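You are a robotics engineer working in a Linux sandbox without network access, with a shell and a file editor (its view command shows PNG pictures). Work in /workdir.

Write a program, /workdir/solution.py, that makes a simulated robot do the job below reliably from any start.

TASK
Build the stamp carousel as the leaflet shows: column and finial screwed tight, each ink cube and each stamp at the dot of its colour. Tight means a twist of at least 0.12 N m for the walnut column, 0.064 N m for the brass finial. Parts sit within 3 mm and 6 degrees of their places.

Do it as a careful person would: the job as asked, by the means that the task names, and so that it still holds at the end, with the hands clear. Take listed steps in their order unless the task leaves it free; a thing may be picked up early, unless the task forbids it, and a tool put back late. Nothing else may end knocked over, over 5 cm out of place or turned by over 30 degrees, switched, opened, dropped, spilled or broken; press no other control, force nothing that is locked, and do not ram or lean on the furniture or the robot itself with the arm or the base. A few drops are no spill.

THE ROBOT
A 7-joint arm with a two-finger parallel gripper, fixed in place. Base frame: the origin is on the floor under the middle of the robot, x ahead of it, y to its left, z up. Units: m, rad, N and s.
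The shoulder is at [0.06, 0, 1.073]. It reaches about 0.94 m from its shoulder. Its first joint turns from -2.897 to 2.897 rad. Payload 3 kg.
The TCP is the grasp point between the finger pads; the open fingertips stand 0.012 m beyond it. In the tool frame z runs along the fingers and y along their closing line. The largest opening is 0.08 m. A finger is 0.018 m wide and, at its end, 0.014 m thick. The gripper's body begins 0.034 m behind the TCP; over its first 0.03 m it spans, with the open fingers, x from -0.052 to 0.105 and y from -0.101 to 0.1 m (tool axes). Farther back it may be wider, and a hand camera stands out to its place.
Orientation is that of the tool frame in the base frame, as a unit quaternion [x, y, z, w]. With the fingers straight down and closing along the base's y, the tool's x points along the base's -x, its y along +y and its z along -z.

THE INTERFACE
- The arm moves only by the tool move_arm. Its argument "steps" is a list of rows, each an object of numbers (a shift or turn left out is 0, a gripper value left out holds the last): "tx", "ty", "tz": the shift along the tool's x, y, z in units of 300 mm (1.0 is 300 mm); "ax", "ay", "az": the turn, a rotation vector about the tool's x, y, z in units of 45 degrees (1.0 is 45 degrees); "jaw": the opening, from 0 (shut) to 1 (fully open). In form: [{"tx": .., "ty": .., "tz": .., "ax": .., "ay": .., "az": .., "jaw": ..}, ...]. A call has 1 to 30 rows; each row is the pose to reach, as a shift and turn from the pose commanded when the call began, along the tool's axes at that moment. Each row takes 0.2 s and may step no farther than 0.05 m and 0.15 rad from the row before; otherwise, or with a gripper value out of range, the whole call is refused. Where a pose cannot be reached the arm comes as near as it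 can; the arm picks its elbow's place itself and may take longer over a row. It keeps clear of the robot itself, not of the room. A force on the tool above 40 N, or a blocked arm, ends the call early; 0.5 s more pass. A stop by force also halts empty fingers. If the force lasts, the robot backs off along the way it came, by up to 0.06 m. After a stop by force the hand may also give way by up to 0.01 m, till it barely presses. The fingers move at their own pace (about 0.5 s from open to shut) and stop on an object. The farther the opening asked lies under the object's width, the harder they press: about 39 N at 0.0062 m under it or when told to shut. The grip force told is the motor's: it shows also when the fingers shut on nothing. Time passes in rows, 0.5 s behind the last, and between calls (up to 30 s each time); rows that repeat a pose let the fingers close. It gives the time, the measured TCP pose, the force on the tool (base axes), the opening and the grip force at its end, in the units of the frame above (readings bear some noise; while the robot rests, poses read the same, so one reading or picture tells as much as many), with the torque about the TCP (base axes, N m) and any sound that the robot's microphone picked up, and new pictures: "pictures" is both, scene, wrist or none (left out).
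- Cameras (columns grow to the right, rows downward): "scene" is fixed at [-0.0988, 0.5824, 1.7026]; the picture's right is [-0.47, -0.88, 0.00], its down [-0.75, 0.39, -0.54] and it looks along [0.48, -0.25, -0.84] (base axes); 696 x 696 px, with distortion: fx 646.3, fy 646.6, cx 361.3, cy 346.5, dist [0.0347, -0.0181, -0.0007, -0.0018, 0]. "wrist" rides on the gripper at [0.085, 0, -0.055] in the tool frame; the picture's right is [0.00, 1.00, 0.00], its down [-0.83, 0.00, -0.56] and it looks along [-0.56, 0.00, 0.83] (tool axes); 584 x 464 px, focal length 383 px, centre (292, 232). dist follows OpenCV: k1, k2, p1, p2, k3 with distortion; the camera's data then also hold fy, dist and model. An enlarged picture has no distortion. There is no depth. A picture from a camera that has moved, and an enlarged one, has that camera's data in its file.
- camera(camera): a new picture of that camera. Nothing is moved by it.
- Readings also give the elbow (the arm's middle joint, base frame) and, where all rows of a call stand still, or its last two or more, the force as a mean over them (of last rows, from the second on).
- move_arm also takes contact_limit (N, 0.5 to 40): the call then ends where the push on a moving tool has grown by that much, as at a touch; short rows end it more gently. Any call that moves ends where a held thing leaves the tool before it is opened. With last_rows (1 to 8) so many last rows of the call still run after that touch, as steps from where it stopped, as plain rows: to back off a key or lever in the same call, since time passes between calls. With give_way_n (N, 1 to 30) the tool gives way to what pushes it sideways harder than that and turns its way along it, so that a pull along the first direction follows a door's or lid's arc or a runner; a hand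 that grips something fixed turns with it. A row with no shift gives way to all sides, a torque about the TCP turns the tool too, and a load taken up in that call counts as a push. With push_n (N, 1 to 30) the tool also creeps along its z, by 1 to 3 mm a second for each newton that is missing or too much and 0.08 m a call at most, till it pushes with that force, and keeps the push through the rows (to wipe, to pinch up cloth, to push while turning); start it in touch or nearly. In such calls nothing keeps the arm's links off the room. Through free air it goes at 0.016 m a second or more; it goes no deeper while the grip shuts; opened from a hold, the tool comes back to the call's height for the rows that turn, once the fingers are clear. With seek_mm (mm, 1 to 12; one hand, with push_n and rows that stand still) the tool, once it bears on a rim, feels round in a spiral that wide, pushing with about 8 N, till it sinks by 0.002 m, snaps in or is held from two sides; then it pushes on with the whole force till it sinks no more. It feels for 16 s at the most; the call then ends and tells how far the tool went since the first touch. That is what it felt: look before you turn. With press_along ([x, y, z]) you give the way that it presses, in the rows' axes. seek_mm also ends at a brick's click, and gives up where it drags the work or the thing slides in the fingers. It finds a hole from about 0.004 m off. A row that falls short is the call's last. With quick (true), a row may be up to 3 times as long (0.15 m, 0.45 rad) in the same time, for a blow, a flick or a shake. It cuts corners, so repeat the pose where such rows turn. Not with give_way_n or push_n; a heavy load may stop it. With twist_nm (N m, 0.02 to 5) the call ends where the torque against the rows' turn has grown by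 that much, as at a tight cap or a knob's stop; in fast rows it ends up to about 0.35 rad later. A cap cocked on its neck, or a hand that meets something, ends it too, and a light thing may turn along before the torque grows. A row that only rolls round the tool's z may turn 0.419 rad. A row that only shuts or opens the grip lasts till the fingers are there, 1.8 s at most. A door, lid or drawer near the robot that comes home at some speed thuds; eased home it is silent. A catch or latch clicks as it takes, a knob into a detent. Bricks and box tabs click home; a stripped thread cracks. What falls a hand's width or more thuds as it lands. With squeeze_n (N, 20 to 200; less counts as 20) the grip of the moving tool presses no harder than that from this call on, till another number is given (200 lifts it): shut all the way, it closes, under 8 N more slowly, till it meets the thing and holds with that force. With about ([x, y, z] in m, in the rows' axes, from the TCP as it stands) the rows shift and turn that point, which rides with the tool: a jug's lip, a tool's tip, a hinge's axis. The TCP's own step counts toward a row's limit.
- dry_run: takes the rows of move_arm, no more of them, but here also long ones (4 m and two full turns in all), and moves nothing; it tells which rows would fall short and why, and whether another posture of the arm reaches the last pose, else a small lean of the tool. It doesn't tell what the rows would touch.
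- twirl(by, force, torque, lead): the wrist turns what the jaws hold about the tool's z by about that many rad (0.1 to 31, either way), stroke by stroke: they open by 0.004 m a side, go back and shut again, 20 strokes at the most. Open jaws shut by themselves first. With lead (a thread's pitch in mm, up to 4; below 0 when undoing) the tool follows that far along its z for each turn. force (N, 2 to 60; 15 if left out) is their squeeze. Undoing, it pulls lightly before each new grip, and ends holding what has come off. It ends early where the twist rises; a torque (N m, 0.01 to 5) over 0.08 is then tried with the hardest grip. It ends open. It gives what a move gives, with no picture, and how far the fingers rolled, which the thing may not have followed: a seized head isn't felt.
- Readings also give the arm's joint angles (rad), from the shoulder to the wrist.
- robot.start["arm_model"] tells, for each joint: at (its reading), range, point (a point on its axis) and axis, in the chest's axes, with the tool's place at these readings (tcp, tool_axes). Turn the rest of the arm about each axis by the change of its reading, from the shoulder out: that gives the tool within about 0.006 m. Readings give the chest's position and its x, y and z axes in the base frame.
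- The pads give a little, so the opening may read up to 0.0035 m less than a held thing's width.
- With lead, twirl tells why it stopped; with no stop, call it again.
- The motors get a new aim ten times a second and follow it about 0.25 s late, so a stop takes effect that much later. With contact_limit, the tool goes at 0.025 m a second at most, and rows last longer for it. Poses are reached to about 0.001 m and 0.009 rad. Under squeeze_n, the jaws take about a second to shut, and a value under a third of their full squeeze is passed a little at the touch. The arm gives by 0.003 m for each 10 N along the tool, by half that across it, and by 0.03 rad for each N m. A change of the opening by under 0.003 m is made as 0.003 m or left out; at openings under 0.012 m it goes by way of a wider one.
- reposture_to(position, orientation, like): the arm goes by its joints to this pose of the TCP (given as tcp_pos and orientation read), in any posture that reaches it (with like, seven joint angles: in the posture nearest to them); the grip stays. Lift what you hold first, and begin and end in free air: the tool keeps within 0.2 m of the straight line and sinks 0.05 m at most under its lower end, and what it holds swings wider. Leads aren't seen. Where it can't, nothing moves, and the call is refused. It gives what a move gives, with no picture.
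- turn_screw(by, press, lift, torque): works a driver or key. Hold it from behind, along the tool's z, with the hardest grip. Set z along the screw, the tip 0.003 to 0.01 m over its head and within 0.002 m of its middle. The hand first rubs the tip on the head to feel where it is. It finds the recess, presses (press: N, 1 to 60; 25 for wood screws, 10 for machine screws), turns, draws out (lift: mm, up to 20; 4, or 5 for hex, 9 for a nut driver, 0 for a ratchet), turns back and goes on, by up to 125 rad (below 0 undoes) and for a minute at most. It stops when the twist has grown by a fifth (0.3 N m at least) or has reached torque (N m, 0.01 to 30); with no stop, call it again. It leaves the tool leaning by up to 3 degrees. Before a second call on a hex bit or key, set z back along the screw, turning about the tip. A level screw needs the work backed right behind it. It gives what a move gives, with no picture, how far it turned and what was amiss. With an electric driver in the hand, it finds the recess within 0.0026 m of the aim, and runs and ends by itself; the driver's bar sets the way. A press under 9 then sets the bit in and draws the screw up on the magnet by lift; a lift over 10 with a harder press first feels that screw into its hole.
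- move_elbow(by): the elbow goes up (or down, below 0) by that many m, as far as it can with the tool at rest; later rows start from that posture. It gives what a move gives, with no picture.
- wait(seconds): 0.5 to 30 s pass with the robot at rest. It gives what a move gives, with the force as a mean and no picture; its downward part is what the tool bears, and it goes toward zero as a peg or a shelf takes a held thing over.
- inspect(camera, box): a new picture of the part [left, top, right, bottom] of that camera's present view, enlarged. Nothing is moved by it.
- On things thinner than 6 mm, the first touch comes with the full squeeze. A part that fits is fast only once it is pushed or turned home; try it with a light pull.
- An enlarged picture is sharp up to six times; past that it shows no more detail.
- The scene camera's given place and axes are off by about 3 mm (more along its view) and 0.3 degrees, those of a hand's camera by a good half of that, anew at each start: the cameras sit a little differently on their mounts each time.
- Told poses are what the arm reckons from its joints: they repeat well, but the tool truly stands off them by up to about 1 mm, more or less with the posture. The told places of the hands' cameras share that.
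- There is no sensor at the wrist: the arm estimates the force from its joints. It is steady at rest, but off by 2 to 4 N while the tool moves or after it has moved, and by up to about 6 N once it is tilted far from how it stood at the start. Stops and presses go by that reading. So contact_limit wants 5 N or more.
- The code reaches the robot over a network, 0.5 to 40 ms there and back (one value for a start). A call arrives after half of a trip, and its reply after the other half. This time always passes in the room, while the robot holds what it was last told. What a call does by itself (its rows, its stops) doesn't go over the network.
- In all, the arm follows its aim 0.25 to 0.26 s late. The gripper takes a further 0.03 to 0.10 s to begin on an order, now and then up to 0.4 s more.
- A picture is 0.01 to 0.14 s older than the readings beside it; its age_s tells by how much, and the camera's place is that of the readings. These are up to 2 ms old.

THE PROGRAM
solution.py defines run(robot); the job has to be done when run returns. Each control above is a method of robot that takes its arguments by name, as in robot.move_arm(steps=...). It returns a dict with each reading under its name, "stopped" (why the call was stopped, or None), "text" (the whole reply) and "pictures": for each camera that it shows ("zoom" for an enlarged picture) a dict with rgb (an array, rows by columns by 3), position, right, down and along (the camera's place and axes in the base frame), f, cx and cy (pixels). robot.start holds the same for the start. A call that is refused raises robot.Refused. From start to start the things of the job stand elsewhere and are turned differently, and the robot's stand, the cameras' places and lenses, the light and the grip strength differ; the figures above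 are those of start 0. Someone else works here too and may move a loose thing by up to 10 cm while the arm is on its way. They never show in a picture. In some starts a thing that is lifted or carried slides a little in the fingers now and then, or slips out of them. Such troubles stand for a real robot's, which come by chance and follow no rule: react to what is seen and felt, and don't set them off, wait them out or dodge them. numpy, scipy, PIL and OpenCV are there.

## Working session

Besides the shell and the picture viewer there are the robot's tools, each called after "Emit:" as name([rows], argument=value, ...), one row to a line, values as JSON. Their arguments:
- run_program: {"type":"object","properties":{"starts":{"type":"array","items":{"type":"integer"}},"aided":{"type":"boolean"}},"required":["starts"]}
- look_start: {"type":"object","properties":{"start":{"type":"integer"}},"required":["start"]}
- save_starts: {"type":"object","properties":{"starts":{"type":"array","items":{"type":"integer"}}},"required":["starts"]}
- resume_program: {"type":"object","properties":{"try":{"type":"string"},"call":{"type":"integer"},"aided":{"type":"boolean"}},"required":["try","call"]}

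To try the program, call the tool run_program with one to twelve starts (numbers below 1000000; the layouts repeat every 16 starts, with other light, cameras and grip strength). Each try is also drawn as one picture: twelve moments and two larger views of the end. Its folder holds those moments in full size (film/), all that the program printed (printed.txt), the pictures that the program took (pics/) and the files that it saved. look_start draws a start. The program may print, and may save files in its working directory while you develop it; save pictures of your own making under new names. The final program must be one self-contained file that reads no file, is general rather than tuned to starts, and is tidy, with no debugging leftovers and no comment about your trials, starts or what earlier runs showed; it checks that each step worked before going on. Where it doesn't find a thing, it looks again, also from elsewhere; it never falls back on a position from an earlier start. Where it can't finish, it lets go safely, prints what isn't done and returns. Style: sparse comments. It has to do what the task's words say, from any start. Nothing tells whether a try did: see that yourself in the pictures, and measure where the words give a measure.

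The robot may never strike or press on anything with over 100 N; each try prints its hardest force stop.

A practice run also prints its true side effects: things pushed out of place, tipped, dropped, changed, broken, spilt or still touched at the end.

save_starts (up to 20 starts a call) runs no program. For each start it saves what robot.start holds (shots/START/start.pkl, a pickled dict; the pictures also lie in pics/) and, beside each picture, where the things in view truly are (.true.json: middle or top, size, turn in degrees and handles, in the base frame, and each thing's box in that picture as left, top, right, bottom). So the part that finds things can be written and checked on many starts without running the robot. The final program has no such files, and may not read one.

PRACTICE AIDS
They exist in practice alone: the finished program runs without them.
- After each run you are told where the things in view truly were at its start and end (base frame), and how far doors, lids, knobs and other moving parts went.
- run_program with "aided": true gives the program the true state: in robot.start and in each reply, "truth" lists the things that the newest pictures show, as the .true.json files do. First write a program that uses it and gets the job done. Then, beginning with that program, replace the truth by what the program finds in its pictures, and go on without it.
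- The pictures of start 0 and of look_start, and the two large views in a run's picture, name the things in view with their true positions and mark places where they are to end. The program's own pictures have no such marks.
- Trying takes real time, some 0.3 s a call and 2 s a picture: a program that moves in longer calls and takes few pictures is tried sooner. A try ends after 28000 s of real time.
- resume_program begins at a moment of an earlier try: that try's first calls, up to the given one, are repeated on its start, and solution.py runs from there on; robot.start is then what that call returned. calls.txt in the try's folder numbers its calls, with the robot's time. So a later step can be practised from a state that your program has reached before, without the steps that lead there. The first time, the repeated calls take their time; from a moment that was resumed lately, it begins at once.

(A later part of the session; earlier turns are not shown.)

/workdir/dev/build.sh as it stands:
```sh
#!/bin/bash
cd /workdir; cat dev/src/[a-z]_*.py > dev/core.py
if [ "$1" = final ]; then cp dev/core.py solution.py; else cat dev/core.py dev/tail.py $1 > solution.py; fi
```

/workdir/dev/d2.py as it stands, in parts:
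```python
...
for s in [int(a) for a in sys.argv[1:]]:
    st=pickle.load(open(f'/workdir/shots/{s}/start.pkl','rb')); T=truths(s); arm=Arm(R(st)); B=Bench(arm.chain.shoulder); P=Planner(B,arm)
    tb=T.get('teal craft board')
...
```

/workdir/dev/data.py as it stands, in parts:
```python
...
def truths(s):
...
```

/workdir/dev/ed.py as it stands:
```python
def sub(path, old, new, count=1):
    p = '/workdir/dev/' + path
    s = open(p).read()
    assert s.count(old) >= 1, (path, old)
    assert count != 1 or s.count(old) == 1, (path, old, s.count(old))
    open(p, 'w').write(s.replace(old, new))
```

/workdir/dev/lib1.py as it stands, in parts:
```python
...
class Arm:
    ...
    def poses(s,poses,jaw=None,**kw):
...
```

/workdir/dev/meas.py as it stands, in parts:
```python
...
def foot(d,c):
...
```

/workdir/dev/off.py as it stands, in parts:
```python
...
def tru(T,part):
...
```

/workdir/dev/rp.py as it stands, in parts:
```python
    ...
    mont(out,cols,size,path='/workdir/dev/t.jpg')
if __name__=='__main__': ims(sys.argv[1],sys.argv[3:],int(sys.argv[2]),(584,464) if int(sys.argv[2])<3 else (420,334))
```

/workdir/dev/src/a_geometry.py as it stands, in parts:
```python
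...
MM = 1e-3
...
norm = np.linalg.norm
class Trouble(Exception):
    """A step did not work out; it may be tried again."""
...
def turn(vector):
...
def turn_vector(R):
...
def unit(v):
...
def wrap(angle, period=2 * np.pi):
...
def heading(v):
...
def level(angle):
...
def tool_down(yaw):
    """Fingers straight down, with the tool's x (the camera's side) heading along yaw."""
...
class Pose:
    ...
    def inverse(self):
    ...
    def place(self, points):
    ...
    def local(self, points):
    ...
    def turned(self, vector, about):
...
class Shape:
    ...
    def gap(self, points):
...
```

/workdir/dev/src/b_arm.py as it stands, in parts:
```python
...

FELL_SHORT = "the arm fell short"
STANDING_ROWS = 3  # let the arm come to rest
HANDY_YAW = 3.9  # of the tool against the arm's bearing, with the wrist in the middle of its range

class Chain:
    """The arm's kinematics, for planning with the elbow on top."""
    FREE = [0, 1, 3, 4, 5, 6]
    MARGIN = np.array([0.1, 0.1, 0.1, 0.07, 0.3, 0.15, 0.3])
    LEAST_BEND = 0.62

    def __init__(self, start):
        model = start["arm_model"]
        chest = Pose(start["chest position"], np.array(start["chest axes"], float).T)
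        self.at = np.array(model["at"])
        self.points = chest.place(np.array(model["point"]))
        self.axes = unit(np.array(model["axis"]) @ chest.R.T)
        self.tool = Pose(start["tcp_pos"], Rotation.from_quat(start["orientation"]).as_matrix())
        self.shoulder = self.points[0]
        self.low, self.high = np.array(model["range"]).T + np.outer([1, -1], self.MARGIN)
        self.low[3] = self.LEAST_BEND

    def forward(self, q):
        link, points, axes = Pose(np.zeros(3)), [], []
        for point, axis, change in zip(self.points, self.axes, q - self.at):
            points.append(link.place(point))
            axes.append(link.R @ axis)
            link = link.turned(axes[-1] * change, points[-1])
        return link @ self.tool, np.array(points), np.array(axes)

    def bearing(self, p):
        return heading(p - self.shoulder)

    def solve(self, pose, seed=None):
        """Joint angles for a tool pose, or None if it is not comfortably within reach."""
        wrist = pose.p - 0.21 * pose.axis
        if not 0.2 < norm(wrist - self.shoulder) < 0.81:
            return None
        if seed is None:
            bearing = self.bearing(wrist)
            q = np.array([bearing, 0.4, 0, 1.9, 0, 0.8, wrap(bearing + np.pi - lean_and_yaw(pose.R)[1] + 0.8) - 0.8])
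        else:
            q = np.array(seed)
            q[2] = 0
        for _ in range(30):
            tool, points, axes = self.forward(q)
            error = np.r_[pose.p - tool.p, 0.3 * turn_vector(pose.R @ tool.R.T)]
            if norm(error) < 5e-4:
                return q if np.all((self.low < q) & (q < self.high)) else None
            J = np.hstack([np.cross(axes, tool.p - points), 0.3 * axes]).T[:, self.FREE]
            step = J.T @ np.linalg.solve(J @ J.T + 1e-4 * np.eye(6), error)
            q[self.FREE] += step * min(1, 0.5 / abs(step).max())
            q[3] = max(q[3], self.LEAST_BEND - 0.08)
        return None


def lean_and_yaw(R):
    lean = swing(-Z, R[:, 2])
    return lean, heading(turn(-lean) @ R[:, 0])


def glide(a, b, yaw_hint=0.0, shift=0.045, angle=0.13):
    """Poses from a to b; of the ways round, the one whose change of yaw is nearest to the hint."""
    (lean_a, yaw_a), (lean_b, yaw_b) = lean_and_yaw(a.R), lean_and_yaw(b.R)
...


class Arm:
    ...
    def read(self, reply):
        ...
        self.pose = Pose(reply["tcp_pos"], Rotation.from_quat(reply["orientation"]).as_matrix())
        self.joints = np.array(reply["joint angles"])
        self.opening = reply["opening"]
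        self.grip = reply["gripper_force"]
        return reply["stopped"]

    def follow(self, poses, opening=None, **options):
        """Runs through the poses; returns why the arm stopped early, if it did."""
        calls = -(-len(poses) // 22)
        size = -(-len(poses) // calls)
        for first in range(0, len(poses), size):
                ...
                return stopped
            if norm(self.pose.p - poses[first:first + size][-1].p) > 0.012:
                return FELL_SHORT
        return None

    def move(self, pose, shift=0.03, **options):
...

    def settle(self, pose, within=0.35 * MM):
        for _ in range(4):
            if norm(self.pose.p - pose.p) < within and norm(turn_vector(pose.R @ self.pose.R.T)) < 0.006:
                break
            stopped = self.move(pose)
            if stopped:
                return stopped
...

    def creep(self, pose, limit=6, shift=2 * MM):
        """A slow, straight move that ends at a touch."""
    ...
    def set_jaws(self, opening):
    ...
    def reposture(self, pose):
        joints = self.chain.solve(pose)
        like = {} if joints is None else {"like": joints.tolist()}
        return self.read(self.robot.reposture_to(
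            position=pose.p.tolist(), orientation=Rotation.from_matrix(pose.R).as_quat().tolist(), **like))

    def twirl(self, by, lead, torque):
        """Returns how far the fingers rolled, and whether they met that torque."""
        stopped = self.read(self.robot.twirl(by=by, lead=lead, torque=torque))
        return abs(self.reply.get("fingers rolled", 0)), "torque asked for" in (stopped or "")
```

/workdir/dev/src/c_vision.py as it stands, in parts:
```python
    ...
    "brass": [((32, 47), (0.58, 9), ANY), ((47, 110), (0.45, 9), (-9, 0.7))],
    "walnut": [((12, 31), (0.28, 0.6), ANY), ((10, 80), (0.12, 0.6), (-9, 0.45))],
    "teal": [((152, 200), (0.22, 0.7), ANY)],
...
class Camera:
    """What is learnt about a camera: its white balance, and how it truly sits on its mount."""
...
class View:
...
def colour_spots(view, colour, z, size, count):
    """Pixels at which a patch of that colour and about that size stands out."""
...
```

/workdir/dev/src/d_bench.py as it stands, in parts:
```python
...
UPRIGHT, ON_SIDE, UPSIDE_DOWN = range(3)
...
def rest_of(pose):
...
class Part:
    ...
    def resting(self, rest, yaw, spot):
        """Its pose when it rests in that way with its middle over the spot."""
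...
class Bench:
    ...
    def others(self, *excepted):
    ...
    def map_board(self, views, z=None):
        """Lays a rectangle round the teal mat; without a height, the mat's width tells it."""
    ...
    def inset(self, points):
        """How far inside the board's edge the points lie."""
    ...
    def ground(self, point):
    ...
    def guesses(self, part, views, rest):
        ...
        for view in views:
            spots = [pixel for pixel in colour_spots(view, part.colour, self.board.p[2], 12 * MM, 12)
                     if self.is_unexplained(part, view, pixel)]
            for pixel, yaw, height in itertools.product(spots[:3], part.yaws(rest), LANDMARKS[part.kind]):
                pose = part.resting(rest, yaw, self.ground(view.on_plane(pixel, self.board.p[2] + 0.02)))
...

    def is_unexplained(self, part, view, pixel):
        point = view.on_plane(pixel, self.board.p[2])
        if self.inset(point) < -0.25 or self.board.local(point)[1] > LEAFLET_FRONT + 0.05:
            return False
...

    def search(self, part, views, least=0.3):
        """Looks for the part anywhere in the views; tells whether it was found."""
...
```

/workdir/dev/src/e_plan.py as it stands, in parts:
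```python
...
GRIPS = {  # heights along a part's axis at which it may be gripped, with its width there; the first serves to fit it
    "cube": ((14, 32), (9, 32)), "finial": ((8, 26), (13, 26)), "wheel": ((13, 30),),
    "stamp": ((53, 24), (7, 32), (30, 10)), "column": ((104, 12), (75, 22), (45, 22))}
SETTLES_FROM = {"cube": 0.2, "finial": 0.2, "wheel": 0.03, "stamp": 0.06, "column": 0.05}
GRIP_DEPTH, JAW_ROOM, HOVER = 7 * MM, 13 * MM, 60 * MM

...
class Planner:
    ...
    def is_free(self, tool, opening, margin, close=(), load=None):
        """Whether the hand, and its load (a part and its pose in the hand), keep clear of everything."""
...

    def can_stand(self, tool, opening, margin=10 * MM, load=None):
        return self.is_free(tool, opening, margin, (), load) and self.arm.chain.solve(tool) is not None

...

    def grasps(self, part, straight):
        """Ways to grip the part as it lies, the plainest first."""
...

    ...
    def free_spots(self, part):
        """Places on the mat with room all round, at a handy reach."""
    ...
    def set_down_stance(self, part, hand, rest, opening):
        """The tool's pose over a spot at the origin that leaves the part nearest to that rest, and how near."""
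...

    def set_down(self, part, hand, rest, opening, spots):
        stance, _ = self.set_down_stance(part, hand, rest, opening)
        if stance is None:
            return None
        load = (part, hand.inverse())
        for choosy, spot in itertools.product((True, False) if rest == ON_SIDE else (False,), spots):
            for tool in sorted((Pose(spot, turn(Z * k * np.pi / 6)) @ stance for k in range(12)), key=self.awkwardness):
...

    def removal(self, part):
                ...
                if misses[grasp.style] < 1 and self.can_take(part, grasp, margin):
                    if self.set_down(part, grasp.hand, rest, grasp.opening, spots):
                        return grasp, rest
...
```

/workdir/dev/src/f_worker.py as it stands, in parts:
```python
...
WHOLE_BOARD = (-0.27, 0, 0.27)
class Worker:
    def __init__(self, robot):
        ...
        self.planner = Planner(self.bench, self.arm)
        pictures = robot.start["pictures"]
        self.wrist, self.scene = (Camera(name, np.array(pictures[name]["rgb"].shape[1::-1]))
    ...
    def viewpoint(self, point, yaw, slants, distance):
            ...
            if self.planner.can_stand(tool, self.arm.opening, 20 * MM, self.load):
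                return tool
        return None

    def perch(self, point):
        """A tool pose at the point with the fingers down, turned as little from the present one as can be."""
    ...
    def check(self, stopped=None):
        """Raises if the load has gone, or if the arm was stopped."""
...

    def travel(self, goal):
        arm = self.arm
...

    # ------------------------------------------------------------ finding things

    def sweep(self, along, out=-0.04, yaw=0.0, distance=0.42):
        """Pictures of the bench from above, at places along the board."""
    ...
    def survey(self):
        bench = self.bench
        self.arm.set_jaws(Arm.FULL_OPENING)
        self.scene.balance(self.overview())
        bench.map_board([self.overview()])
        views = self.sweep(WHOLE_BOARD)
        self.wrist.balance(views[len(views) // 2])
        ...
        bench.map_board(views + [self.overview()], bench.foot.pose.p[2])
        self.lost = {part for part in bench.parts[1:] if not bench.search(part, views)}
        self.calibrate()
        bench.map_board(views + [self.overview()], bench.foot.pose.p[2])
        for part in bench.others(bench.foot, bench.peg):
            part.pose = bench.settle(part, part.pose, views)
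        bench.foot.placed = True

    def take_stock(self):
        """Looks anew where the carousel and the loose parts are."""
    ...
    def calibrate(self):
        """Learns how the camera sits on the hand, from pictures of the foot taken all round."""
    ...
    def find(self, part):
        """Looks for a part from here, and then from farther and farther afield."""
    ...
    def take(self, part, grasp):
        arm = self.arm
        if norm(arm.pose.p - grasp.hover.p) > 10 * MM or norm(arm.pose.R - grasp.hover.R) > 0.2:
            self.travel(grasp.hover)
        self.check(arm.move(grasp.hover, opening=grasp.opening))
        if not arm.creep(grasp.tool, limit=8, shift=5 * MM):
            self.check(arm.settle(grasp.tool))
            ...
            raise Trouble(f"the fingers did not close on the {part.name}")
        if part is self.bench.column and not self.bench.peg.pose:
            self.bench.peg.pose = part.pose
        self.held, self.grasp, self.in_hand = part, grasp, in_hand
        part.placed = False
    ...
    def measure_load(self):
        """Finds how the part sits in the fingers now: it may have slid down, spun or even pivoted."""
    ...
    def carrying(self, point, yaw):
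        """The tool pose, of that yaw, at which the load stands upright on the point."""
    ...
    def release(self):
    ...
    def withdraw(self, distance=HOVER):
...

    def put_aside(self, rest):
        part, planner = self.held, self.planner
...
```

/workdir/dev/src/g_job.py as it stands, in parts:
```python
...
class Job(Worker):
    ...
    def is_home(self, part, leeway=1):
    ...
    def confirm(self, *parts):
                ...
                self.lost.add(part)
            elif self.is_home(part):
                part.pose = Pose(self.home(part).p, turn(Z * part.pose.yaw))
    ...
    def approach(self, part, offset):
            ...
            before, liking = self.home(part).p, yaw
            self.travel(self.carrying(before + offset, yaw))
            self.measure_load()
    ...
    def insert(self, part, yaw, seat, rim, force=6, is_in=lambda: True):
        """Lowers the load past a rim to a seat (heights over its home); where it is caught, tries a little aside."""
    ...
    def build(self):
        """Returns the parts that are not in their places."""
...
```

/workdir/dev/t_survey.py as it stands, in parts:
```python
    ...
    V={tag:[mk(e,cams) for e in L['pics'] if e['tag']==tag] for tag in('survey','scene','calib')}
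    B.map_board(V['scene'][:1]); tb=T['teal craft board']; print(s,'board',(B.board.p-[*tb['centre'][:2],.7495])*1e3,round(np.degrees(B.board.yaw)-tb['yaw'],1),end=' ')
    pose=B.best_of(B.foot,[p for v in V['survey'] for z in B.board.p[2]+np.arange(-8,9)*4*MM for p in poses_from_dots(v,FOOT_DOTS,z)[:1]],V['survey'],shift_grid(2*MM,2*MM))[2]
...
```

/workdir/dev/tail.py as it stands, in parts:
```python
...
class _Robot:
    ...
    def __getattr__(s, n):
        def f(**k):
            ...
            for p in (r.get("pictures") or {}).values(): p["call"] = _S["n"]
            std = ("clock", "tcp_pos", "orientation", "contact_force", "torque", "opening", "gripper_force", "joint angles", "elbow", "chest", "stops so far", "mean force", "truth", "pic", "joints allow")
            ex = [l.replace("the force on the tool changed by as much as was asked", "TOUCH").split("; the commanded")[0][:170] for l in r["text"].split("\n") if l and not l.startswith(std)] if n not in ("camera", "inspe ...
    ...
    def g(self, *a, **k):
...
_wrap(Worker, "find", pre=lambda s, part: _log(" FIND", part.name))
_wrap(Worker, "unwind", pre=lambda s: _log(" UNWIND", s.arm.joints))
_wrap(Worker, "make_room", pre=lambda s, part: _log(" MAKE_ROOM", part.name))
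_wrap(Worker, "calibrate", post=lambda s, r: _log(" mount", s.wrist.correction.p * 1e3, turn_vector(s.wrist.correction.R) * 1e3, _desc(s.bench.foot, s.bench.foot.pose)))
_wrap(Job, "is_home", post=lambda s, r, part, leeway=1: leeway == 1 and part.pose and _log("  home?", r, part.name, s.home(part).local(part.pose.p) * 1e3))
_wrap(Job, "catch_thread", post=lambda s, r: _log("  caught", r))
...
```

```bash
cd /workdir/dev && python3 - <<'EOF'
import sys; sys.path.insert(0,'/workdir/dev')
from ed import sub
A,B,C,D,E,F,G=['src/'+n for n in('a_geometry.py','b_arm.py','c_vision.py','d_bench.py','e_plan.py','f_worker.py','g_job.py')]
s=open(B).read()
i,j=s.index('class Chain:'),s.index('def lean_and_yaw')
s=s[:i]+'''class Chain:
    """The arm's kinematics. In its plain posture the elbow is on top and the wrist is not folded over."""
    PLAIN_LOW = np.array([-2.75, -1.6, -1, 0.62, -1.5, 0.1, -3.35])
    PLAIN_HIGH = np.array([2.75, 1.6, 1, 2.95, 1.5, 2.95, 1.8])

    def __init__(self, start):
        model = start["arm_model"]
        chest = Pose(start["chest position"], np.array(start["chest axes"], float).T)
        self.at = np.array(model["at"])
        self.points = chest.place(np.array(model["point"]))
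        self.axes = unit(np.array(model["axis"]) @ chest.R.T)
        self.tool = Pose(start["tcp_pos"], Rotation.from_quat(start["orientation"]).as_matrix())
        self.shoulder = self.points[0]
        self.low, self.high = np.array(model["range"]).T + [[0.06], [-0.06]]

    def forward(self, q):
        link, points, axes = Pose(np.zeros(3)), [], []
        for point, axis, change in zip(self.points, self.axes, q - self.at):
            points.append(link.place(point))
            axes.append(link.R @ axis)
            link = link.turned(axes[-1] * change, points[-1])
        return link @ self.tool, np.array(points), np.array(axes)

    def bearing(self, p):
        return heading(p - self.shoulder)

    def forearm(self, q):
        """Centres of balls that cover the forearm and the wrist."""
        _, points, axes = self.forward(q)
        line = points[3] + np.linspace(0.25, 1, 7)[:, None] * (points[5] - points[3])
        housing = points[6] + axes[6] * (axes[6] @ (points[5] - points[6]))
        return np.vstack([line + 0.06 * axes[5], line - 0.06 * axes[5], housing, points[6]])

    def reach(self, q, pose, free=slice(None)):
        """Joint angles for a tool pose, got by the least change of the free joints, as the arm itself does it."""
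        q = np.array(q)
        for _ in range(30):
            tool, points, axes = self.forward(q)
            error = np.r_[pose.p - tool.p, 0.3 * turn_vector(pose.R @ tool.R.T)]
            if norm(error) < 1e-3:
                return q
            J = np.hstack([np.cross(axes, tool.p - points), 0.3 * axes]).T[:, free]
            step = J.T @ np.linalg.solve(J @ J.T + 1e-4 * np.eye(6), error)
            q[free] += step * min(1, 0.5 / abs(step).max())
            q[3] = max(q[3], self.PLAIN_LOW[3] - 0.08)
        return None

    def solve(self, pose):
        """Joint angles of the plain posture for a tool pose, or None if it is not comfortably within reach."""
        wrist = pose.p - 0.21 * pose.axis
        if not 0.2 < norm(wrist - self.shoulder) < 0.81:
            return None
        bearing = self.bearing(wrist)
        roll = wrap(bearing + np.pi - lean_and_yaw(pose.R)[1] + 0.8) - 0.8
        q = self.reach([bearing, 0.4, 0, 1.9, 0, 0.8, roll], pose, [0, 1, 3, 4, 5, 6])
        return q if q is not None and np.all((self.PLAIN_LOW < q) & (q < self.PLAIN_HIGH)) else None


'''+s[j:]
open(B,'w').write(s)
sub(B,'''        calls = -(-len(poses) // 22)
''','''        poses = glide(self.pose, poses[0], angle=0.14)[:-1] + poses
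        calls = -(-len(poses) // 22)
''')
sub(B,'''            if norm(self.pose.p - poses[first:first + size][-1].p) > 0.012:
                return FELL_SHORT
''','''            if not self.is_at(poses[first:first + size][-1], 8 * MM, 0.05):
                return "the arm fell short"
''')
sub(B,'FELL_SHORT = "the arm fell short"\n','')
sub(B,'''    def follow(self, poses,''','''    def is_at(self, pose, distance, angle):
        return norm(self.pose.p - pose.p) < distance and norm(turn_vector(pose.R @ self.pose.R.T)) < angle

    def follow(self, poses,''')
sub(B,'''    def settle(self, pose, within=0.35 * MM):
        for _ in range(4):
            if norm(self.pose.p - pose.p) < within and norm(turn_vector(pose.R @ self.pose.R.T)) < 0.006:
                break
            stopped = self.move(pose)
''','''    def settle(self, pose):
        for share in (0.8, 0.6, 0.5, 0.5):
            if self.is_at(pose, 0.4 * MM, 0.006):
                break
            stopped = self.move(pose + (self.pose.p - pose.p) * (1 - share))
''')
sub(B,"angle=0.13):","angle=0.12):")
sub(B,"glide(self.pose, poses[0], angle=0.14)[:-1]","glide(self.pose, poses[0], shift=0.049, angle=0.145)[:-1]")
sub(B,"shift=0.045, angle=0.12","shift=0.04, angle=0.12")
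sub(B,'''        joints = self.chain.solve(pose)
        like = {} if joints is None else {"like": joints.tolist()}
        return self.read(self.robot.reposture_to(
            position=pose.p.tolist(), orientation=Rotation.from_matrix(pose.R).as_quat().tolist(), **like))
''','''        return self.read(self.robot.reposture_to(
            position=pose.p.tolist(), orientation=Rotation.from_matrix(pose.R).as_quat().tolist(),
            like=self.chain.solve(pose).tolist()))
''')
# planner
s=open(E).read()
i,j=s.index('    def can_stand(self'),s.index('    def grasps(self')
s=s[:i]+'''    def is_forearm_free(self, q, load=None):
        balls = self.arm.chain.forearm(q)
        if balls[:, 2].min() < self.bench.board.p[2] + FOREARM_RADIUS:
            return False
        for part in self.bench.others(load and load[0]):
            near = balls[norm(balls - part.middle, axis=1) < part.shape.radius + FOREARM_RADIUS]
            if len(near) and norm(part.pose.local(near)[:, None] - part.shape.skin, axis=2).min() < FOREARM_RADIUS:
                return False
        return True

    def is_handy(self, tool, load=None):
        q = self.arm.chain.solve(tool)
        return q is not None and self.is_forearm_free(q, load)

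    def can_stand(self, tool, opening, margin=10 * MM, load=None):
        return self.is_free(tool, opening, margin, (), load) and self.is_handy(tool, load)

    def can_work(self, tool, retreat, opening, margin, close=(), load=None):
        """Whether the tool can get to a pose along a straight line, and back."""
        close = (self.bench.foot, self.bench.wheel, *close)
        return (all(self.is_free(tool + retreat * t, opening, margin, close, load) for t in (0, 0.25, 0.5, 1))
                and all(self.is_handy(tool + retreat * t, load) for t in (0, 1)))

    def can_follow(self, poses, load, twist):
        """Whether the joints stay within range from where they are, with the elbow twisted by no more than that."""
        chain, q = self.arm.chain, self.arm.joints
        low, high = np.minimum(chain.low, q - 0.02), np.maximum(chain.high, q + 0.02)
        was_free = False
        for pose in poses:
            q = chain.reach(q, pose)
            if q is None or np.any((q < low) | (q > high)):
                return False
            if self.is_forearm_free(q, load):
                was_free = True
            elif was_free:
                return False
        return was_free and abs(q[2]) < twist and abs(q[4]) < 1.8

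    def awkwardness(self, tool):
        """How far the wrist is rolled from the middle of its range."""
        return abs(wrap(lean_and_yaw(tool.R)[1] - self.arm.chain.bearing(tool.p) - HANDY_YAW))

    def route(self, goal, load, twist, onward=None):
        """Up, across and down, no higher than need be; None if that cannot be done from the present posture."""
        start, chain = self.arm.pose, self.arm.chain
        joints = chain.solve(goal)
        roll = 0 if joints is None else joints[6] - self.arm.joints[6] - 0.5 * (self.arm.joints[4] - joints[4])
        hint = wrap(chain.bearing(goal.p) - chain.bearing(start.p)) - roll
        shift, tries = 0.03 if load else 0.04, 0
        for z in np.clip(start.p[2], goal.p[2], goal.p[2] + 0.08) + np.r_[0:0.1:0.015, 0.12:0.3:0.04]:
            a, b = (pose + Z * max(z - pose.p[2], 0) for pose in (start, goal))
            if all(self.is_free(pose, self.arm.opening, 14 * MM, (), load) for pose in glide(a, b, hint, 0.02, 0.2)[:-1]):
                legs = [glide(start, a, shift=shift), glide(a, b, hint, shift), glide(b, goal, shift=shift)]
                if self.can_follow(sum(legs, []) + glide(goal, onward or goal), load, twist):
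                    return list(itertools.compress(legs, (z - start.p[2] > 2 * MM, True, z - goal.p[2] > 2 * MM)))
                tries += 1
                if tries > 4:
                    break
        return None

'''+s[j:]
open(E,'w').write(s)
sub(E,"GRIP_DEPTH, JAW_ROOM, HOVER = 7 * MM, 13 * MM, 60 * MM","GRIP_DEPTH, JAW_ROOM, HOVER, FOREARM_RADIUS = 7 * MM, 13 * MM, 60 * MM, 78 * MM")
sub(E,'''    def set_down(self, part, hand, rest, opening, spots):
        stance, _ = self.set_down_stance(part, hand, rest, opening)
        if stance is None:
            return None
        load = (part, hand.inverse())
''','''    def set_downs(self, part, hand, rest, opening, spots):
        """Tool poses at which the part may be let go in that rest, the best first."""
        stance, _ = self.set_down_stance(part, hand, rest, opening)
        if stance is None:
            return
        load = (part, hand.inverse())
''')
sub(E,'''                    return tool
        return None

    def removal''','''                    yield tool

    def removal''')
sub(E,"if self.set_down(part, grasp.hand, rest, grasp.opening, spots):","if any(self.set_downs(part, grasp.hand, rest, grasp.opening, spots)):")
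# worker
s=open(F).read()
i,j=s.index('    def travel(self'),s.index('    # ------------------------------------------------------------ finding things')
s=s[:i]+'''    def travel(self, goal, onward=None):
        """Goes to the goal, in a posture that allows it to go straight on to another pose."""
        legs = self.planner.route(goal, self.load, 1.7 if self.held else 0.9, onward)
        if not legs:
            self.unwind(goal)
            legs = self.planner.route(goal, self.load, 1.7, onward)
        if not legs:
            raise Trouble("the arm finds no way to its goal")
        legs[-1] += [goal] * STANDING_ROWS
        for leg in legs:
            self.check(self.arm.follow(leg))

    def unwind(self, goal):
        """Brings the arm back to its plain posture, high over the bench and turned toward the goal."""
        arm, chain, z = self.arm, self.arm.chain, self.bench.board.p[2] + 0.3
        here, there = chain.bearing(arm.pose.p), chain.bearing(goal.p)
        bearing = here + np.clip(wrap(there - here), -0.7, 0.7)
        roll = np.clip(wrap(lean_and_yaw(goal.R)[1] - there - HANDY_YAW), -2, 2)
        x, y, _ = chain.shoulder + 0.52 * level(bearing)
        arm.move(arm.pose + Z * max(z - arm.pose.p[2], 0))
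        self.check(arm.reposture(Pose([x, y, z], tool_down(bearing + HANDY_YAW + roll))))

'''+s[j:]
open(F,'w').write(s)
sub(F,'''        self.lost = {part for part in bench.parts[1:] if not bench.search(part, views)}
        self.calibrate()
''','''        self.lost = {part for part in bench.parts[1:] if not bench.search(part, views, 0.4)}
        for part in bench.parts:
            if part in self.lost:
                with contextlib.suppress(Trouble):
                    self.find(part)
        self.calibrate()
''')
sub(F,'''        bench.foot.placed = True

''','''        if bench.column.pose and rest_of(bench.column.pose) == UPRIGHT:
            bench.peg.pose = bench.column.pose
        bench.foot.placed = True

''')
sub(F,'''        if part is self.bench.column and not self.bench.peg.pose:
            self.bench.peg.pose = part.pose
''','')
sub(F,'''        if norm(arm.pose.p - grasp.hover.p) > 10 * MM or norm(arm.pose.R - grasp.hover.R) > 0.2:
            self.travel(grasp.hover)
        self.check(arm.move(grasp.hover, opening=grasp.opening))
''','''        arm.set_jaws(grasp.opening)
        self.travel(grasp.hover, grasp.tool)
''')
sub(F,'''        bench = self.bench
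        for _ in range(12):
            if part in self.lost:''','''        bench = self.bench
        if self.held:
            raise Trouble(f"the {self.held.name} is still in the hand")
        for _ in range(12):
            if part in self.lost:''')
s=open(F).read()
i=s.index('    def put_aside(self')
s=s[:i]+'''    def place_to_put(self, rest, spots):
        """A tool pose at which to let the load go, if possible one that the arm can get to as it is."""
        planner = self.planner
        tools = list(itertools.islice(
            planner.set_downs(self.held, self.in_hand.inverse(), rest, self.grasp.opening, spots), 10))
        if not tools:
            raise Trouble(f"there is no place to put the {self.held.name}")
        return next((tool for tool in tools if planner.route(tool + Z * 20 * MM, self.load, 1.7, tool)), tools[0])

    def put_aside(self, rest):
        part = self.held
        part.pose = self.arm.pose @ self.in_hand
        spots = self.planner.free_spots(part)
        tool = self.place_to_put(rest, spots)
        self.travel(tool + Z * 20 * MM, tool)
        with contextlib.suppress(Trouble):
            self.measure_load()
            tool = self.place_to_put(rest, sorted(spots, key=lambda spot: norm(spot - part.middle)))
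        if not self.arm.is_at(tool + Z * 20 * MM, 15 * MM, 0.2):
            self.travel(tool + Z * 20 * MM, tool)
        self.check(self.arm.move(tool + Z * 12 * MM, shift=0.01))
        self.lower(tool)
        self.release()
        self.withdraw()
        yaw = part.pose.yaw if rest == UPRIGHT else heading(part.pose.axis)
        part.pose = part.resting(rest, yaw, self.bench.ground(part.middle))
'''
open(F,'w').write(s)
# vision
sub(C,"((10, 80), (0.12, 0.6), (-9, 0.45))","((10, 110), (0.1, 0.6), (-9, 0.45))")
sub(D,"colour_spots(view, part.colour, self.board.p[2], 12 * MM, 12)","colour_spots(view, part.colour, self.board.p[2], 12 * MM, 20)")
sub(D,"itertools.product(spots[:3],","itertools.product(spots[:8 if rest == UPRIGHT else 4],")
sub(D,"if self.inset(point) < -0.25 or","if self.inset(point) < -0.22 or")
# job
sub(G,"            elif self.is_home(part):","            elif self.is_home(part, leeway=1 if len(parts) == 1 else 2):")
sub(G,"            self.travel(self.carrying(before + offset, yaw))","            self.travel(self.carrying(before + offset, yaw), self.carrying(before, yaw))")
EOF
sed -i 's/_wrap(Worker, "unwind", pre=lambda s: /_wrap(Worker, "unwind", pre=lambda s, g: /; s/"joints allow")/"joints allow", "hardest")/; s/post=lambda s, r, part, leeway=1: leeway == 1 and/post=lambda s, r, part, leeway=1: leeway < 3 and/' tail.py
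cat > t_kin.py <<'EOF'
"""Kinematic dry run of the whole job with perfect perception."""
from off import *
import pickle, core, collections
np.set_printoptions(precision=1,suppress=True,linewidth=170)
class Refused(Exception): pass
class R:
    Refused=Refused
    def __init__(s,st):
        s.start=st; s.C=Chain(st); s.q=s.C.at.copy(); s.op=.08; s.n=0; s.job=None; s.ev=[]; s.lim=np.array(st['arm_model']['range']).T
    def rep(s,stop=None,**k):
        s.n+=1; t=s.C.forward(s.q)[0]
        return dict({'tcp_pos':t.p,'orientation':Rotation.from_matrix(t.R).as_quat(),'joint angles':s.q.copy(),'opening':s.op,'gripper_force':30,'stopped':stop},**k)
    def move_arm(s,steps,**k):
        t=last=s.C.forward(s.q)[0]
        for r in steps:
            p=t@Pose(np.array([r.get(a,0) for a in('tx','ty','tz')])*.3,turn(np.array([r.get(a,0) for a in('ax','ay','az')])*np.pi/4))
            if norm(p.p-last.p)>.05 or norm(turn_vector(p.R@last.R.T))>.15: s.ev.append('ROW'); raise Refused('row')
            last=p; q=s.C.reach(s.q,p)
            if q is None or np.any((q<s.lim[0])|(q>s.lim[1])): s.ev.append(f'LIMIT{s.q}'); break
            s.q=q
            if 'jaw' in r: s.op=r['jaw']*.08 or s.w
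        return s.rep()
    def reposture_to(s,position,orientation,like):
        s.ev.append('U*' if s.job.held else 'U'); s.q=np.array(like); return s.rep()
    def twirl(s,**k): return s.rep('torque asked for')
def setup(s):
    st=pickle.load(open(f'/workdir/shots/{s}/start.pkl','rb')); T=truths(s); r=R(st); J=Job(r); r.job=J; B=J.bench
    tb=T.get('teal craft board')
    if tb: B.board=Pose([*tb['centre'][:2],.7495],turn(Z*np.radians(tb['yaw'])))
    else: B.map_board([View(st['pictures']['scene'],Camera('scene',None))],.7495)
    for p in B.parts:
        t=tru(T,p)
        if t is None: p.pose=p.resting(0,0,J.planner.free_spots(B.foot)[0]); continue
        c=np.array(t['centre']); Rm=turn(Z*np.radians(t['yaw']))
        if t['tilt']:
            if p.kind=='cube': Rm=turn(B.board.R[:,0]*np.radians(t['tilt']))@Rm
            else: Rm=Rm@turn(Y*np.radians(t['tilt']))
        p.pose=Pose(c-Rm@p.shape.middle,Rm)
    B.peg.pose=B.column.pose
    return r,J,B
def patch(r,J,B):
    J.look=lambda *a:None; B.remeasure=lambda *a:True; B.search=lambda *a:True
    def ml(): J.held.pose=J.arm.pose@J.in_hand
    J.measure_load=ml
    def lower(tool,force=0): J.arm.creep(tool); return 0
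    J.lower=lower
    def survey():
        J.sweep(WHOLE_BOARD); core.fit=lambda sh,p,*a,**k:p; core.edge_match=lambda *a:(1,1); J.calibrate(); B.foot.placed=True
    J.survey=survey
    take=J.take
    def tk(part,g):
        r.w=g.width; 
        if g.lean>.2 or g.style[0]!=GRIPS[part.kind][0][0]: r.ev.append('%s h%d l%d'%(part.name,g.style[0],np.degrees(g.lean)))
        take(part,g)
    J.take=tk
    pa=J.put_aside; J.put_aside=lambda rest:(r.ev.append('>%d'%rest),pa(rest))
    ct=J.catch_thread; J.catch_thread=lambda:ct() or True
def main(s,seed=None):
    t0=time.time(); r,J,B=setup(s); patch(r,J,B)
    if seed is not None:
        rng=np.random.default_rng(seed); inst=J.install; done=set(); victims=rng.choice(len(B.parts)-2,3,replace=False)+2
        def install(p):
            if B.parts.index(p) in victims and p not in done:
                done.add(p); c=p.middle
                for _ in range(50):
                    rest=rng.choice([1,2]) if p.kind in('cube','finial') else 1
                    pose=p.resting(rest,rng.uniform(0,6.3),B.ground(c+rng.uniform(-.08,.08,3)))
                    sk=pose.place(p.shape.skin)
                    if B.inset(sk).min()>0 and all(o.shape.gap(o.pose.local(sk)).min()>.001 for o in B.others(p)): p.pose=pose; r.ev.append(f'[{p.name} rest{rest} r{norm((p.middle-B.shoulder)[:2]):.2f}]'); break
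            inst(p)
        J.install=install
    import io
    with contextlib.redirect_stdout(io.StringIO()) as f: miss=J.build()
    print(s,seed,'%ds'%(time.time()-t0),r.n,' '.join(r.ev)[:600],dict(collections.Counter(f.getvalue().replace('Mishap: ','').splitlines())) or '',miss or '',flush=True)
if __name__=='__main__':
    for a in sys.argv[1:]: main(*map(int,a.split(':')))
EOF
./build.sh; export OMP_NUM_THREADS=1; (python3 t_kin.py 0 1 2 3 4 5 6 7 > k1.txt 2>&1 & python3 t_kin.py 8 9 10 11 12 13 14 15 > k2.txt 2>&1; wait); cat k1.txt k2.txt | cut -c1-600
```

```text
0 None 8s 289 U green cube h14 l15 >0 U U U U U U {'the arm finds no way to its goal': 6} ['wheel', 'yellow stamp', 'orange stamp', 'pink stamp', 'purple stamp', 'blue stamp', 'green stamp', 'walnut column', 'brass finial']
1 None 8s 287 green cube h14 l12 >0 U U U U U U {'the arm finds no way to its goal': 6} ['wheel', 'yellow stamp', 'orange stamp', 'pink stamp', 'purple stamp', 'blue stamp', 'green stamp', 'walnut column', 'brass finial']
2 None 5s 268 U U U U U U {'the arm finds no way to its goal': 6} ['wheel', 'yellow stamp', 'orange stamp', 'pink stamp', 'purple stamp', 'blue stamp', 'green stamp', 'walnut column', 'brass finial']
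3 None 7s 288 >0 U U U U U U {'the arm finds no way to its goal': 6} ['wheel', 'yellow stamp', 'orange stamp', 'pink stamp', 'purple stamp', 'blue stamp', 'green stamp', 'walnut column', 'brass finial']
4 None 21s 275 >0 U >0 U >0 >0 U >0 >0 >0 {'the hand cannot get at the green cube': 6, 'the hand cannot get to the place of the walnut column': 6} ['wheel', 'yellow stamp', 'orange stamp', 'pink stamp', 'purple stamp', 'blue stamp', 'green stamp', 'walnut column', 'brass finial', 'green cube']
5 None 7s 285 >0 U U U U U U {'the arm finds no way to its goal': 6} ['wheel', 'yellow stamp', 'orange stamp', 'pink stamp', 'purple stamp', 'blue stamp', 'green stamp', 'walnut column', 'brass finial']
6 None 5s 269 U U U U U U {'the arm finds no way to its goal': 6} ['wheel', 'yellow stamp', 'orange stamp', 'pink stamp', 'purple stamp', 'blue stamp', 'green stamp', 'walnut column', 'brass finial']
7 None 8s 286 >0 U U U U U U {'the arm finds no way to its goal': 6} ['wheel', 'yellow stamp', 'orange stamp', 'pink stamp', 'purple stamp', 'blue stamp', 'green stamp', 'walnut column', 'brass finial']
8 None 7s 284 >0 U U U U U U {'the arm finds no way to its goal': 6} ['wheel', 'yellow stamp', 'orange stamp', 'pink stamp', 'purple stamp', 'blue stamp', 'green stamp', 'walnut column', 'brass finial']
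9 None 5s 271 U U U U U U {'the arm finds no way to its goal': 6} ['wheel', 'yellow stamp', 'orange stamp', 'pink stamp', 'purple stamp', 'blue stamp', 'green stamp', 'walnut column', 'brass finial']
10 None 8s 287 >0 U U U U U U U {'the arm finds no way to its goal': 6} ['wheel', 'yellow stamp', 'orange stamp', 'pink stamp', 'purple stamp', 'blue stamp', 'green stamp', 'walnut column', 'brass finial']
11 None 5s 268 U U U U U U {'the arm finds no way to its goal': 6} ['wheel', 'yellow stamp', 'orange stamp', 'pink stamp', 'purple stamp', 'blue stamp', 'green stamp', 'walnut column', 'brass finial']
12 None 7s 284 >0 U U U U U U {'the arm finds no way to its goal': 6} ['wheel', 'yellow stamp', 'orange stamp', 'pink stamp', 'purple stamp', 'blue stamp', 'green stamp', 'walnut column', 'brass finial']
13 None 5s 270 U U U U U U {'the arm finds no way to its goal': 6} ['wheel', 'yellow stamp', 'orange stamp', 'pink stamp', 'purple stamp', 'blue stamp', 'green stamp', 'walnut column', 'brass finial']
14 None 9s 301 >0 >0 U U U U U U {'the arm finds no way to its goal': 6} ['wheel', 'yellow stamp', 'orange stamp', 'pink stamp', 'purple stamp', 'blue stamp', 'green stamp', 'walnut column', 'brass finial']
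15 None 7s 288 >0 U U U U U U U {'the arm finds no way to its goal': 6} ['wheel', 'yellow stamp', 'orange stamp', 'pink stamp', 'purple stamp', 'blue stamp', 'green stamp', 'walnut column', 'brass finial']
```

```bash
cd /workdir/dev && cat > t1.py <<'EOF'
from t_kin import *
import traceback
r,J,B=setup(int(sys.argv[1])); patch(r,J,B)
J.survey()
try:
    for p in [*B.cubes,B.column,B.wheel,B.finial,*B.stamps]: J.install(p)
except Trouble: traceback.print_exc(); print(p.name,p.middle,J.arm.joints,J.arm.pose.p,r.ev)
print({p.name:np.round(p.middle,2).tolist() for p in B.parts},B.shoulder)
EOF
python3 t1.py 2 2>&1 | grep -v '\^\^' | tail -12;  python3 t1.py 4 2>&1 | grep -v '\^\^'| tail -9
```

```text
Traceback (most recent call last):
  File "/workdir/dev/t1.py", line 6, in <module>
    for p in [*B.cubes,B.column,B.wheel,B.finial,*B.stamps]: J.install(p)
  File "/workdir/dev/core.py", line 1649, in install
    self.tighten(part)
  File "/workdir/dev/core.py", line 1614, in tighten
    self.travel(tool)
  File "/workdir/dev/core.py", line 1233, in travel
    raise Trouble("the arm finds no way to its goal")
core.Trouble: the arm finds no way to its goal
walnut column [0.3 0.5 0.8] [ 1.2 -0.1  0.   2.2  0.   1.  -1.8] [0.3 0.5 1. ] ['U']
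{'foot': [0.28, 0.55, 0.76], 'wheel': [-0.09, 0.59, 0.76], 'yellow stamp': [0.59, 0.53, 0.78], 'orange stamp': [0.51, 0.44, 0.78], 'pink stamp': [0.59, 0.61, 0.78], 'purple stamp': [0.52, 0.56, 0.78], 'blue stamp': [0.49, 0.64, 0.78], 'green stamp': [0.64, 0.46, 0.78], 'walnut column': [0.28, 0.55, 0.84], 'brass finial': [0.41, 0.42, 0.76], 'red cube': [0.23, 0.5, 0.77], 'green cube': [0.32, 0.5, 0.77], 'blue cube': [0.32, 0.59, 0.77], 'black cube': [0.23, 0.59, 0.77]} [ 0.1 -0.   1.1]
  File "/workdir/dev/core.py", line 1653, in install
    self.fetch(part)
  File "/workdir/dev/core.py", line 1360, in fetch
    self.make_room(part)
  File "/workdir/dev/core.py", line 1386, in make_room
    raise Trouble(f"the hand cannot get at the {part.name}")
core.Trouble: the hand cannot get at the green cube
green cube [0.2 0.5 0.8] [ 0.9 -0.1  0.8  2.6  0.1  0.6 -1. ] [0.  0.4 0.9] ['>0']
{'foot': [0.24, 0.51, 0.76], 'wheel': [-0.11, 0.59, 0.76], 'yellow stamp': [0.57, 0.46, 0.78], 'orange stamp': [0.46, 0.41, 0.78], 'pink stamp': [0.55, 0.58, 0.78], 'purple stamp': [0.44, 0.5, 0.78], 'blue stamp': [0.44, 0.6, 0.78], 'green stamp': [0.54, 0.31, 0.75], 'walnut column': [-0.0, 0.44, 0.81], 'brass finial': [0.39, 0.38, 0.76], 'red cube': [0.1, 0.52, 0.76], 'green cube': [0.24, 0.52, 0.76], 'blue cube': [0.28, 0.56, 0.77], 'black cube': [0.2, 0.56, 0.77]} [ 0.1 -0.   1.1]
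```

```bash
cd /workdir/dev && python3 - <<'EOF'
from ed import sub
sub('src/b_arm.py',", housing, points[6]])",", housing])")
sub('t_kin.py',"        if t is None: p.pose=p.resting(0,0,J.planner.free_spots(B.foot)[0]); continue","        if t is None: p.pose=p.resting(0,0,B.ground(B.board.place(np.array([-.2,-.16,0])))); continue")
EOF
cat > kin.sh <<'EOF'
#!/bin/bash
cd /workdir/dev; export OMP_NUM_THREADS=1
printf '%s\n' "$@" | xargs -P2 -n1 python3 t_kin.py 2>&1 | sort -n | sed -e 's/ stamp//g; s/ None//' | cut -c1-${W:-400}
EOF
chmod +x kin.sh; ./build.sh; ./kin.sh $(seq 0 15)
```

```text
0 9s 366 U green cube h14 l15 >0 U U U  
1 27s 430 green cube h14 l12 >0 >0 orange h7 l0 >1 orange h53 l43 >0 U*  
2 11s 377 U >0  
3 21s 417 >0 U >1 green h53 l35 >0 U  
4 23s 431 U >0 >0 U U >1 green h53 l35 >0 U  
5 26s 420 >0 yellow h53 l12 >0 pink h53 l20 >0 blue h53 l16 >0 U  
6 25s 399 pink h53 l32 >0 blue h53 l20 >0 U  
7 10s 368 >0 U  
8 13s 378 >0 >0 U  
9 7s 355 U U U  
10 15s 387 >0 U pink h53 l12 >0 U  
11 18s 391 pink h53 l20 >0 >0 U  
12 18s 401 >0 >0 pink h53 l12 >0 U  
13 19s 381 U >1 green h53 l43 >0  
14 40s 448 >0 >0 brass finial h8 l32 >1 >1 brass finial h13 l50 >0 U U U  
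15 13s 386 >0 U >0 U U U*  
```

```bash
cd /workdir/dev; timeout 560 ./kin.sh 0:1 2:2 5:3 6:4 9:5 14:6 1:7 11:8 3:9 8:10 12:11 15:12
```

```text
(no output)
```

```bash
cd /workdir/dev && pkill -f t_kin; cat > kin.sh <<'EOF'
#!/bin/bash
cd /workdir/dev; export OMP_NUM_THREADS=1
printf '%s\n' "$@" | xargs -P2 -n1 -I{} sh -c 'timeout ${T:-100} python3 t_kin.py {} || echo {} TIMEOUT' 2>&1 | sed -e 's/ stamp//g; s/ None//' | cut -c1-${W:-400}
EOF
T=80 ./kin.sh 0:1 2:2 5:3 6:4 9:5 14:6 1:7 11:8 3:9 8:10 12:11 15:12 2>&1 | grep -v xargs
```

```text
0 1 27s 409 [green cube rest1 r0.50] green cube h14 l50 >0 U U U [blue rest1 r0.69] blue h53 l43 >0 [green rest1 r0.61] green h53 l35 >0  
2 2 64s 466 [red cube rest2 r0.60] red cube h9 l52 >1 red cube h14 l54 >0 U [orange rest1 r0.62] >1 orange h53 l43 >0 U [pink rest1 r0.82] pink h53 l16 >1 pink h53 l35 >0 U  
5:3 TIMEOUT
6 4 78s 518 [black cube rest2 r0.56] black cube h9 l28 >1 black cube h14 l46 >0 [blue cube rest2 r0.67] >0 blue cube h9 l52 >1 blue cube h14 l54 >0 [brass finial rest1 r0.73] >1 brass finial h13 l50 >0 pink h53 l32 >0 blue h53 l20 >0  
9 5 41s 448 [red cube rest2 r0.51] red cube h9 l32 >1 red cube h14 l54 >0 [walnut column rest1 r0.59] walnut column h45 l2 >1 walnut column h75 l30 >0 [yellow rest1 r0.65] yellow h53 l35 >0 U U  
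1 7 68s 491 [green cube rest2 r0.46] green cube h9 l24 >1 green cube h14 l34 >0 [red cube rest1 r0.61] red cube h14 l50 >0 [walnut column rest1 r0.56] walnut column h75 l2 >1 walnut column h75 l30 >0 >0 orange h7 l0 >1 orange h53 l43 >0 U*  
14:6 TIMEOUT
11:8 TIMEOUT
3:9 TIMEOUT
8 10 45s 494 [blue cube rest2 r0.63] >0 blue cube h9 l48 >1 blue cube h14 l54 >0 >0 [brass finial rest1 r0.67] >0 brass finial h13 l26 >0 U >0 [purple rest1 r0.54] purple h53 l43 >0 U  
12:11 TIMEOUT
15 12 75s 505 [black cube rest2 r0.41] >0 >0 black cube h9 l24 >1 black cube h14 l30 >0 [walnut column rest1 r0.60] walnut column h75 l15 >1 walnut column h75 l30 >0 >0 [pink rest1 r0.66] pink h7 l0 >1 pink h53 l43 >0 U  
```

```bash
cd /workdir/dev && export OMP_NUM_THREADS=1; (timeout 280 python3 -m cProfile -o p1.prof t_kin.py 11:8 > k1.txt 2>&1 & timeout 280 python3 t_kin.py 5:3 3:9 > k2.txt 2>&1; wait); cat k1.txt k2.txt | cut -c1-700; python3 -c "
import pstats; pstats.Stats('p1.prof').sort_stats('cumtime').print_stats('core',22)" | grep core | awk '{print $1,$2,$4,$6}' | sed 's/.workdir.dev.core.py//'
```

```text
11 8 115s 514 [brass finial rest1 r0.63] >0 >1 brass finial h13 l50 >0 [pink stamp rest1 r0.80] >1 pink stamp h53 l43 >0 [purple stamp rest1 r0.71] purple stamp h7 l14 >1 purple stamp h53 l43 >0 >0 U  
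5 3 108s 480 >0 [red cube rest2 r0.58] red cube h9 l32 >1 red cube h14 l54 >0 [yellow stamp rest1 r0.83] yellow stamp h7 l18 >1 yellow stamp h53 l43 >0 [pink stamp rest1 r0.91] blue stamp h53 l16 >0 U {'the hand cannot get at the pink stamp': 6} ['pink stamp']
List reduced 2384 424
1 0.000 115.709 :1703(build)
17 0.000 115.709 :1677(attempt)
5 0.000 115.037 :1692(complete)
13 0.000 114.567 :1641(install)
14/13 0.009 108.294 :1350(fetch)
17 0.149 72.934 :1135(removal)
42 0.052 69.673 :1345(choose_grasp)
6552 2.956 52.439 :1103(set_down_stance)
7693 0.035 37.711 :1017(can_work)
15505 14.790 36.559 :974(is_free)
196 0.019 32.275 :1123(set_downs)
4 0.000 31.735 :1708(<genexpr>)
21069 0.075 29.673 :1020(<genexpr>)
8 0.001 27.461 :1462(put_aside)
4083 0.012 26.110 :1131(<genexpr>)
1996087 12.204 25.723 :21(turn)
16 0.001 25.526 :1453(place_to_put)
799344 0.763 23.122 :1108(<genexpr>)
872223 2.954 19.858 :38(angle_between)
792870 0.425 18.476 :96(tilt)
1797797 4.329 13.181 :34(unit)
129 0.003 12.674 :1226(travel)
```

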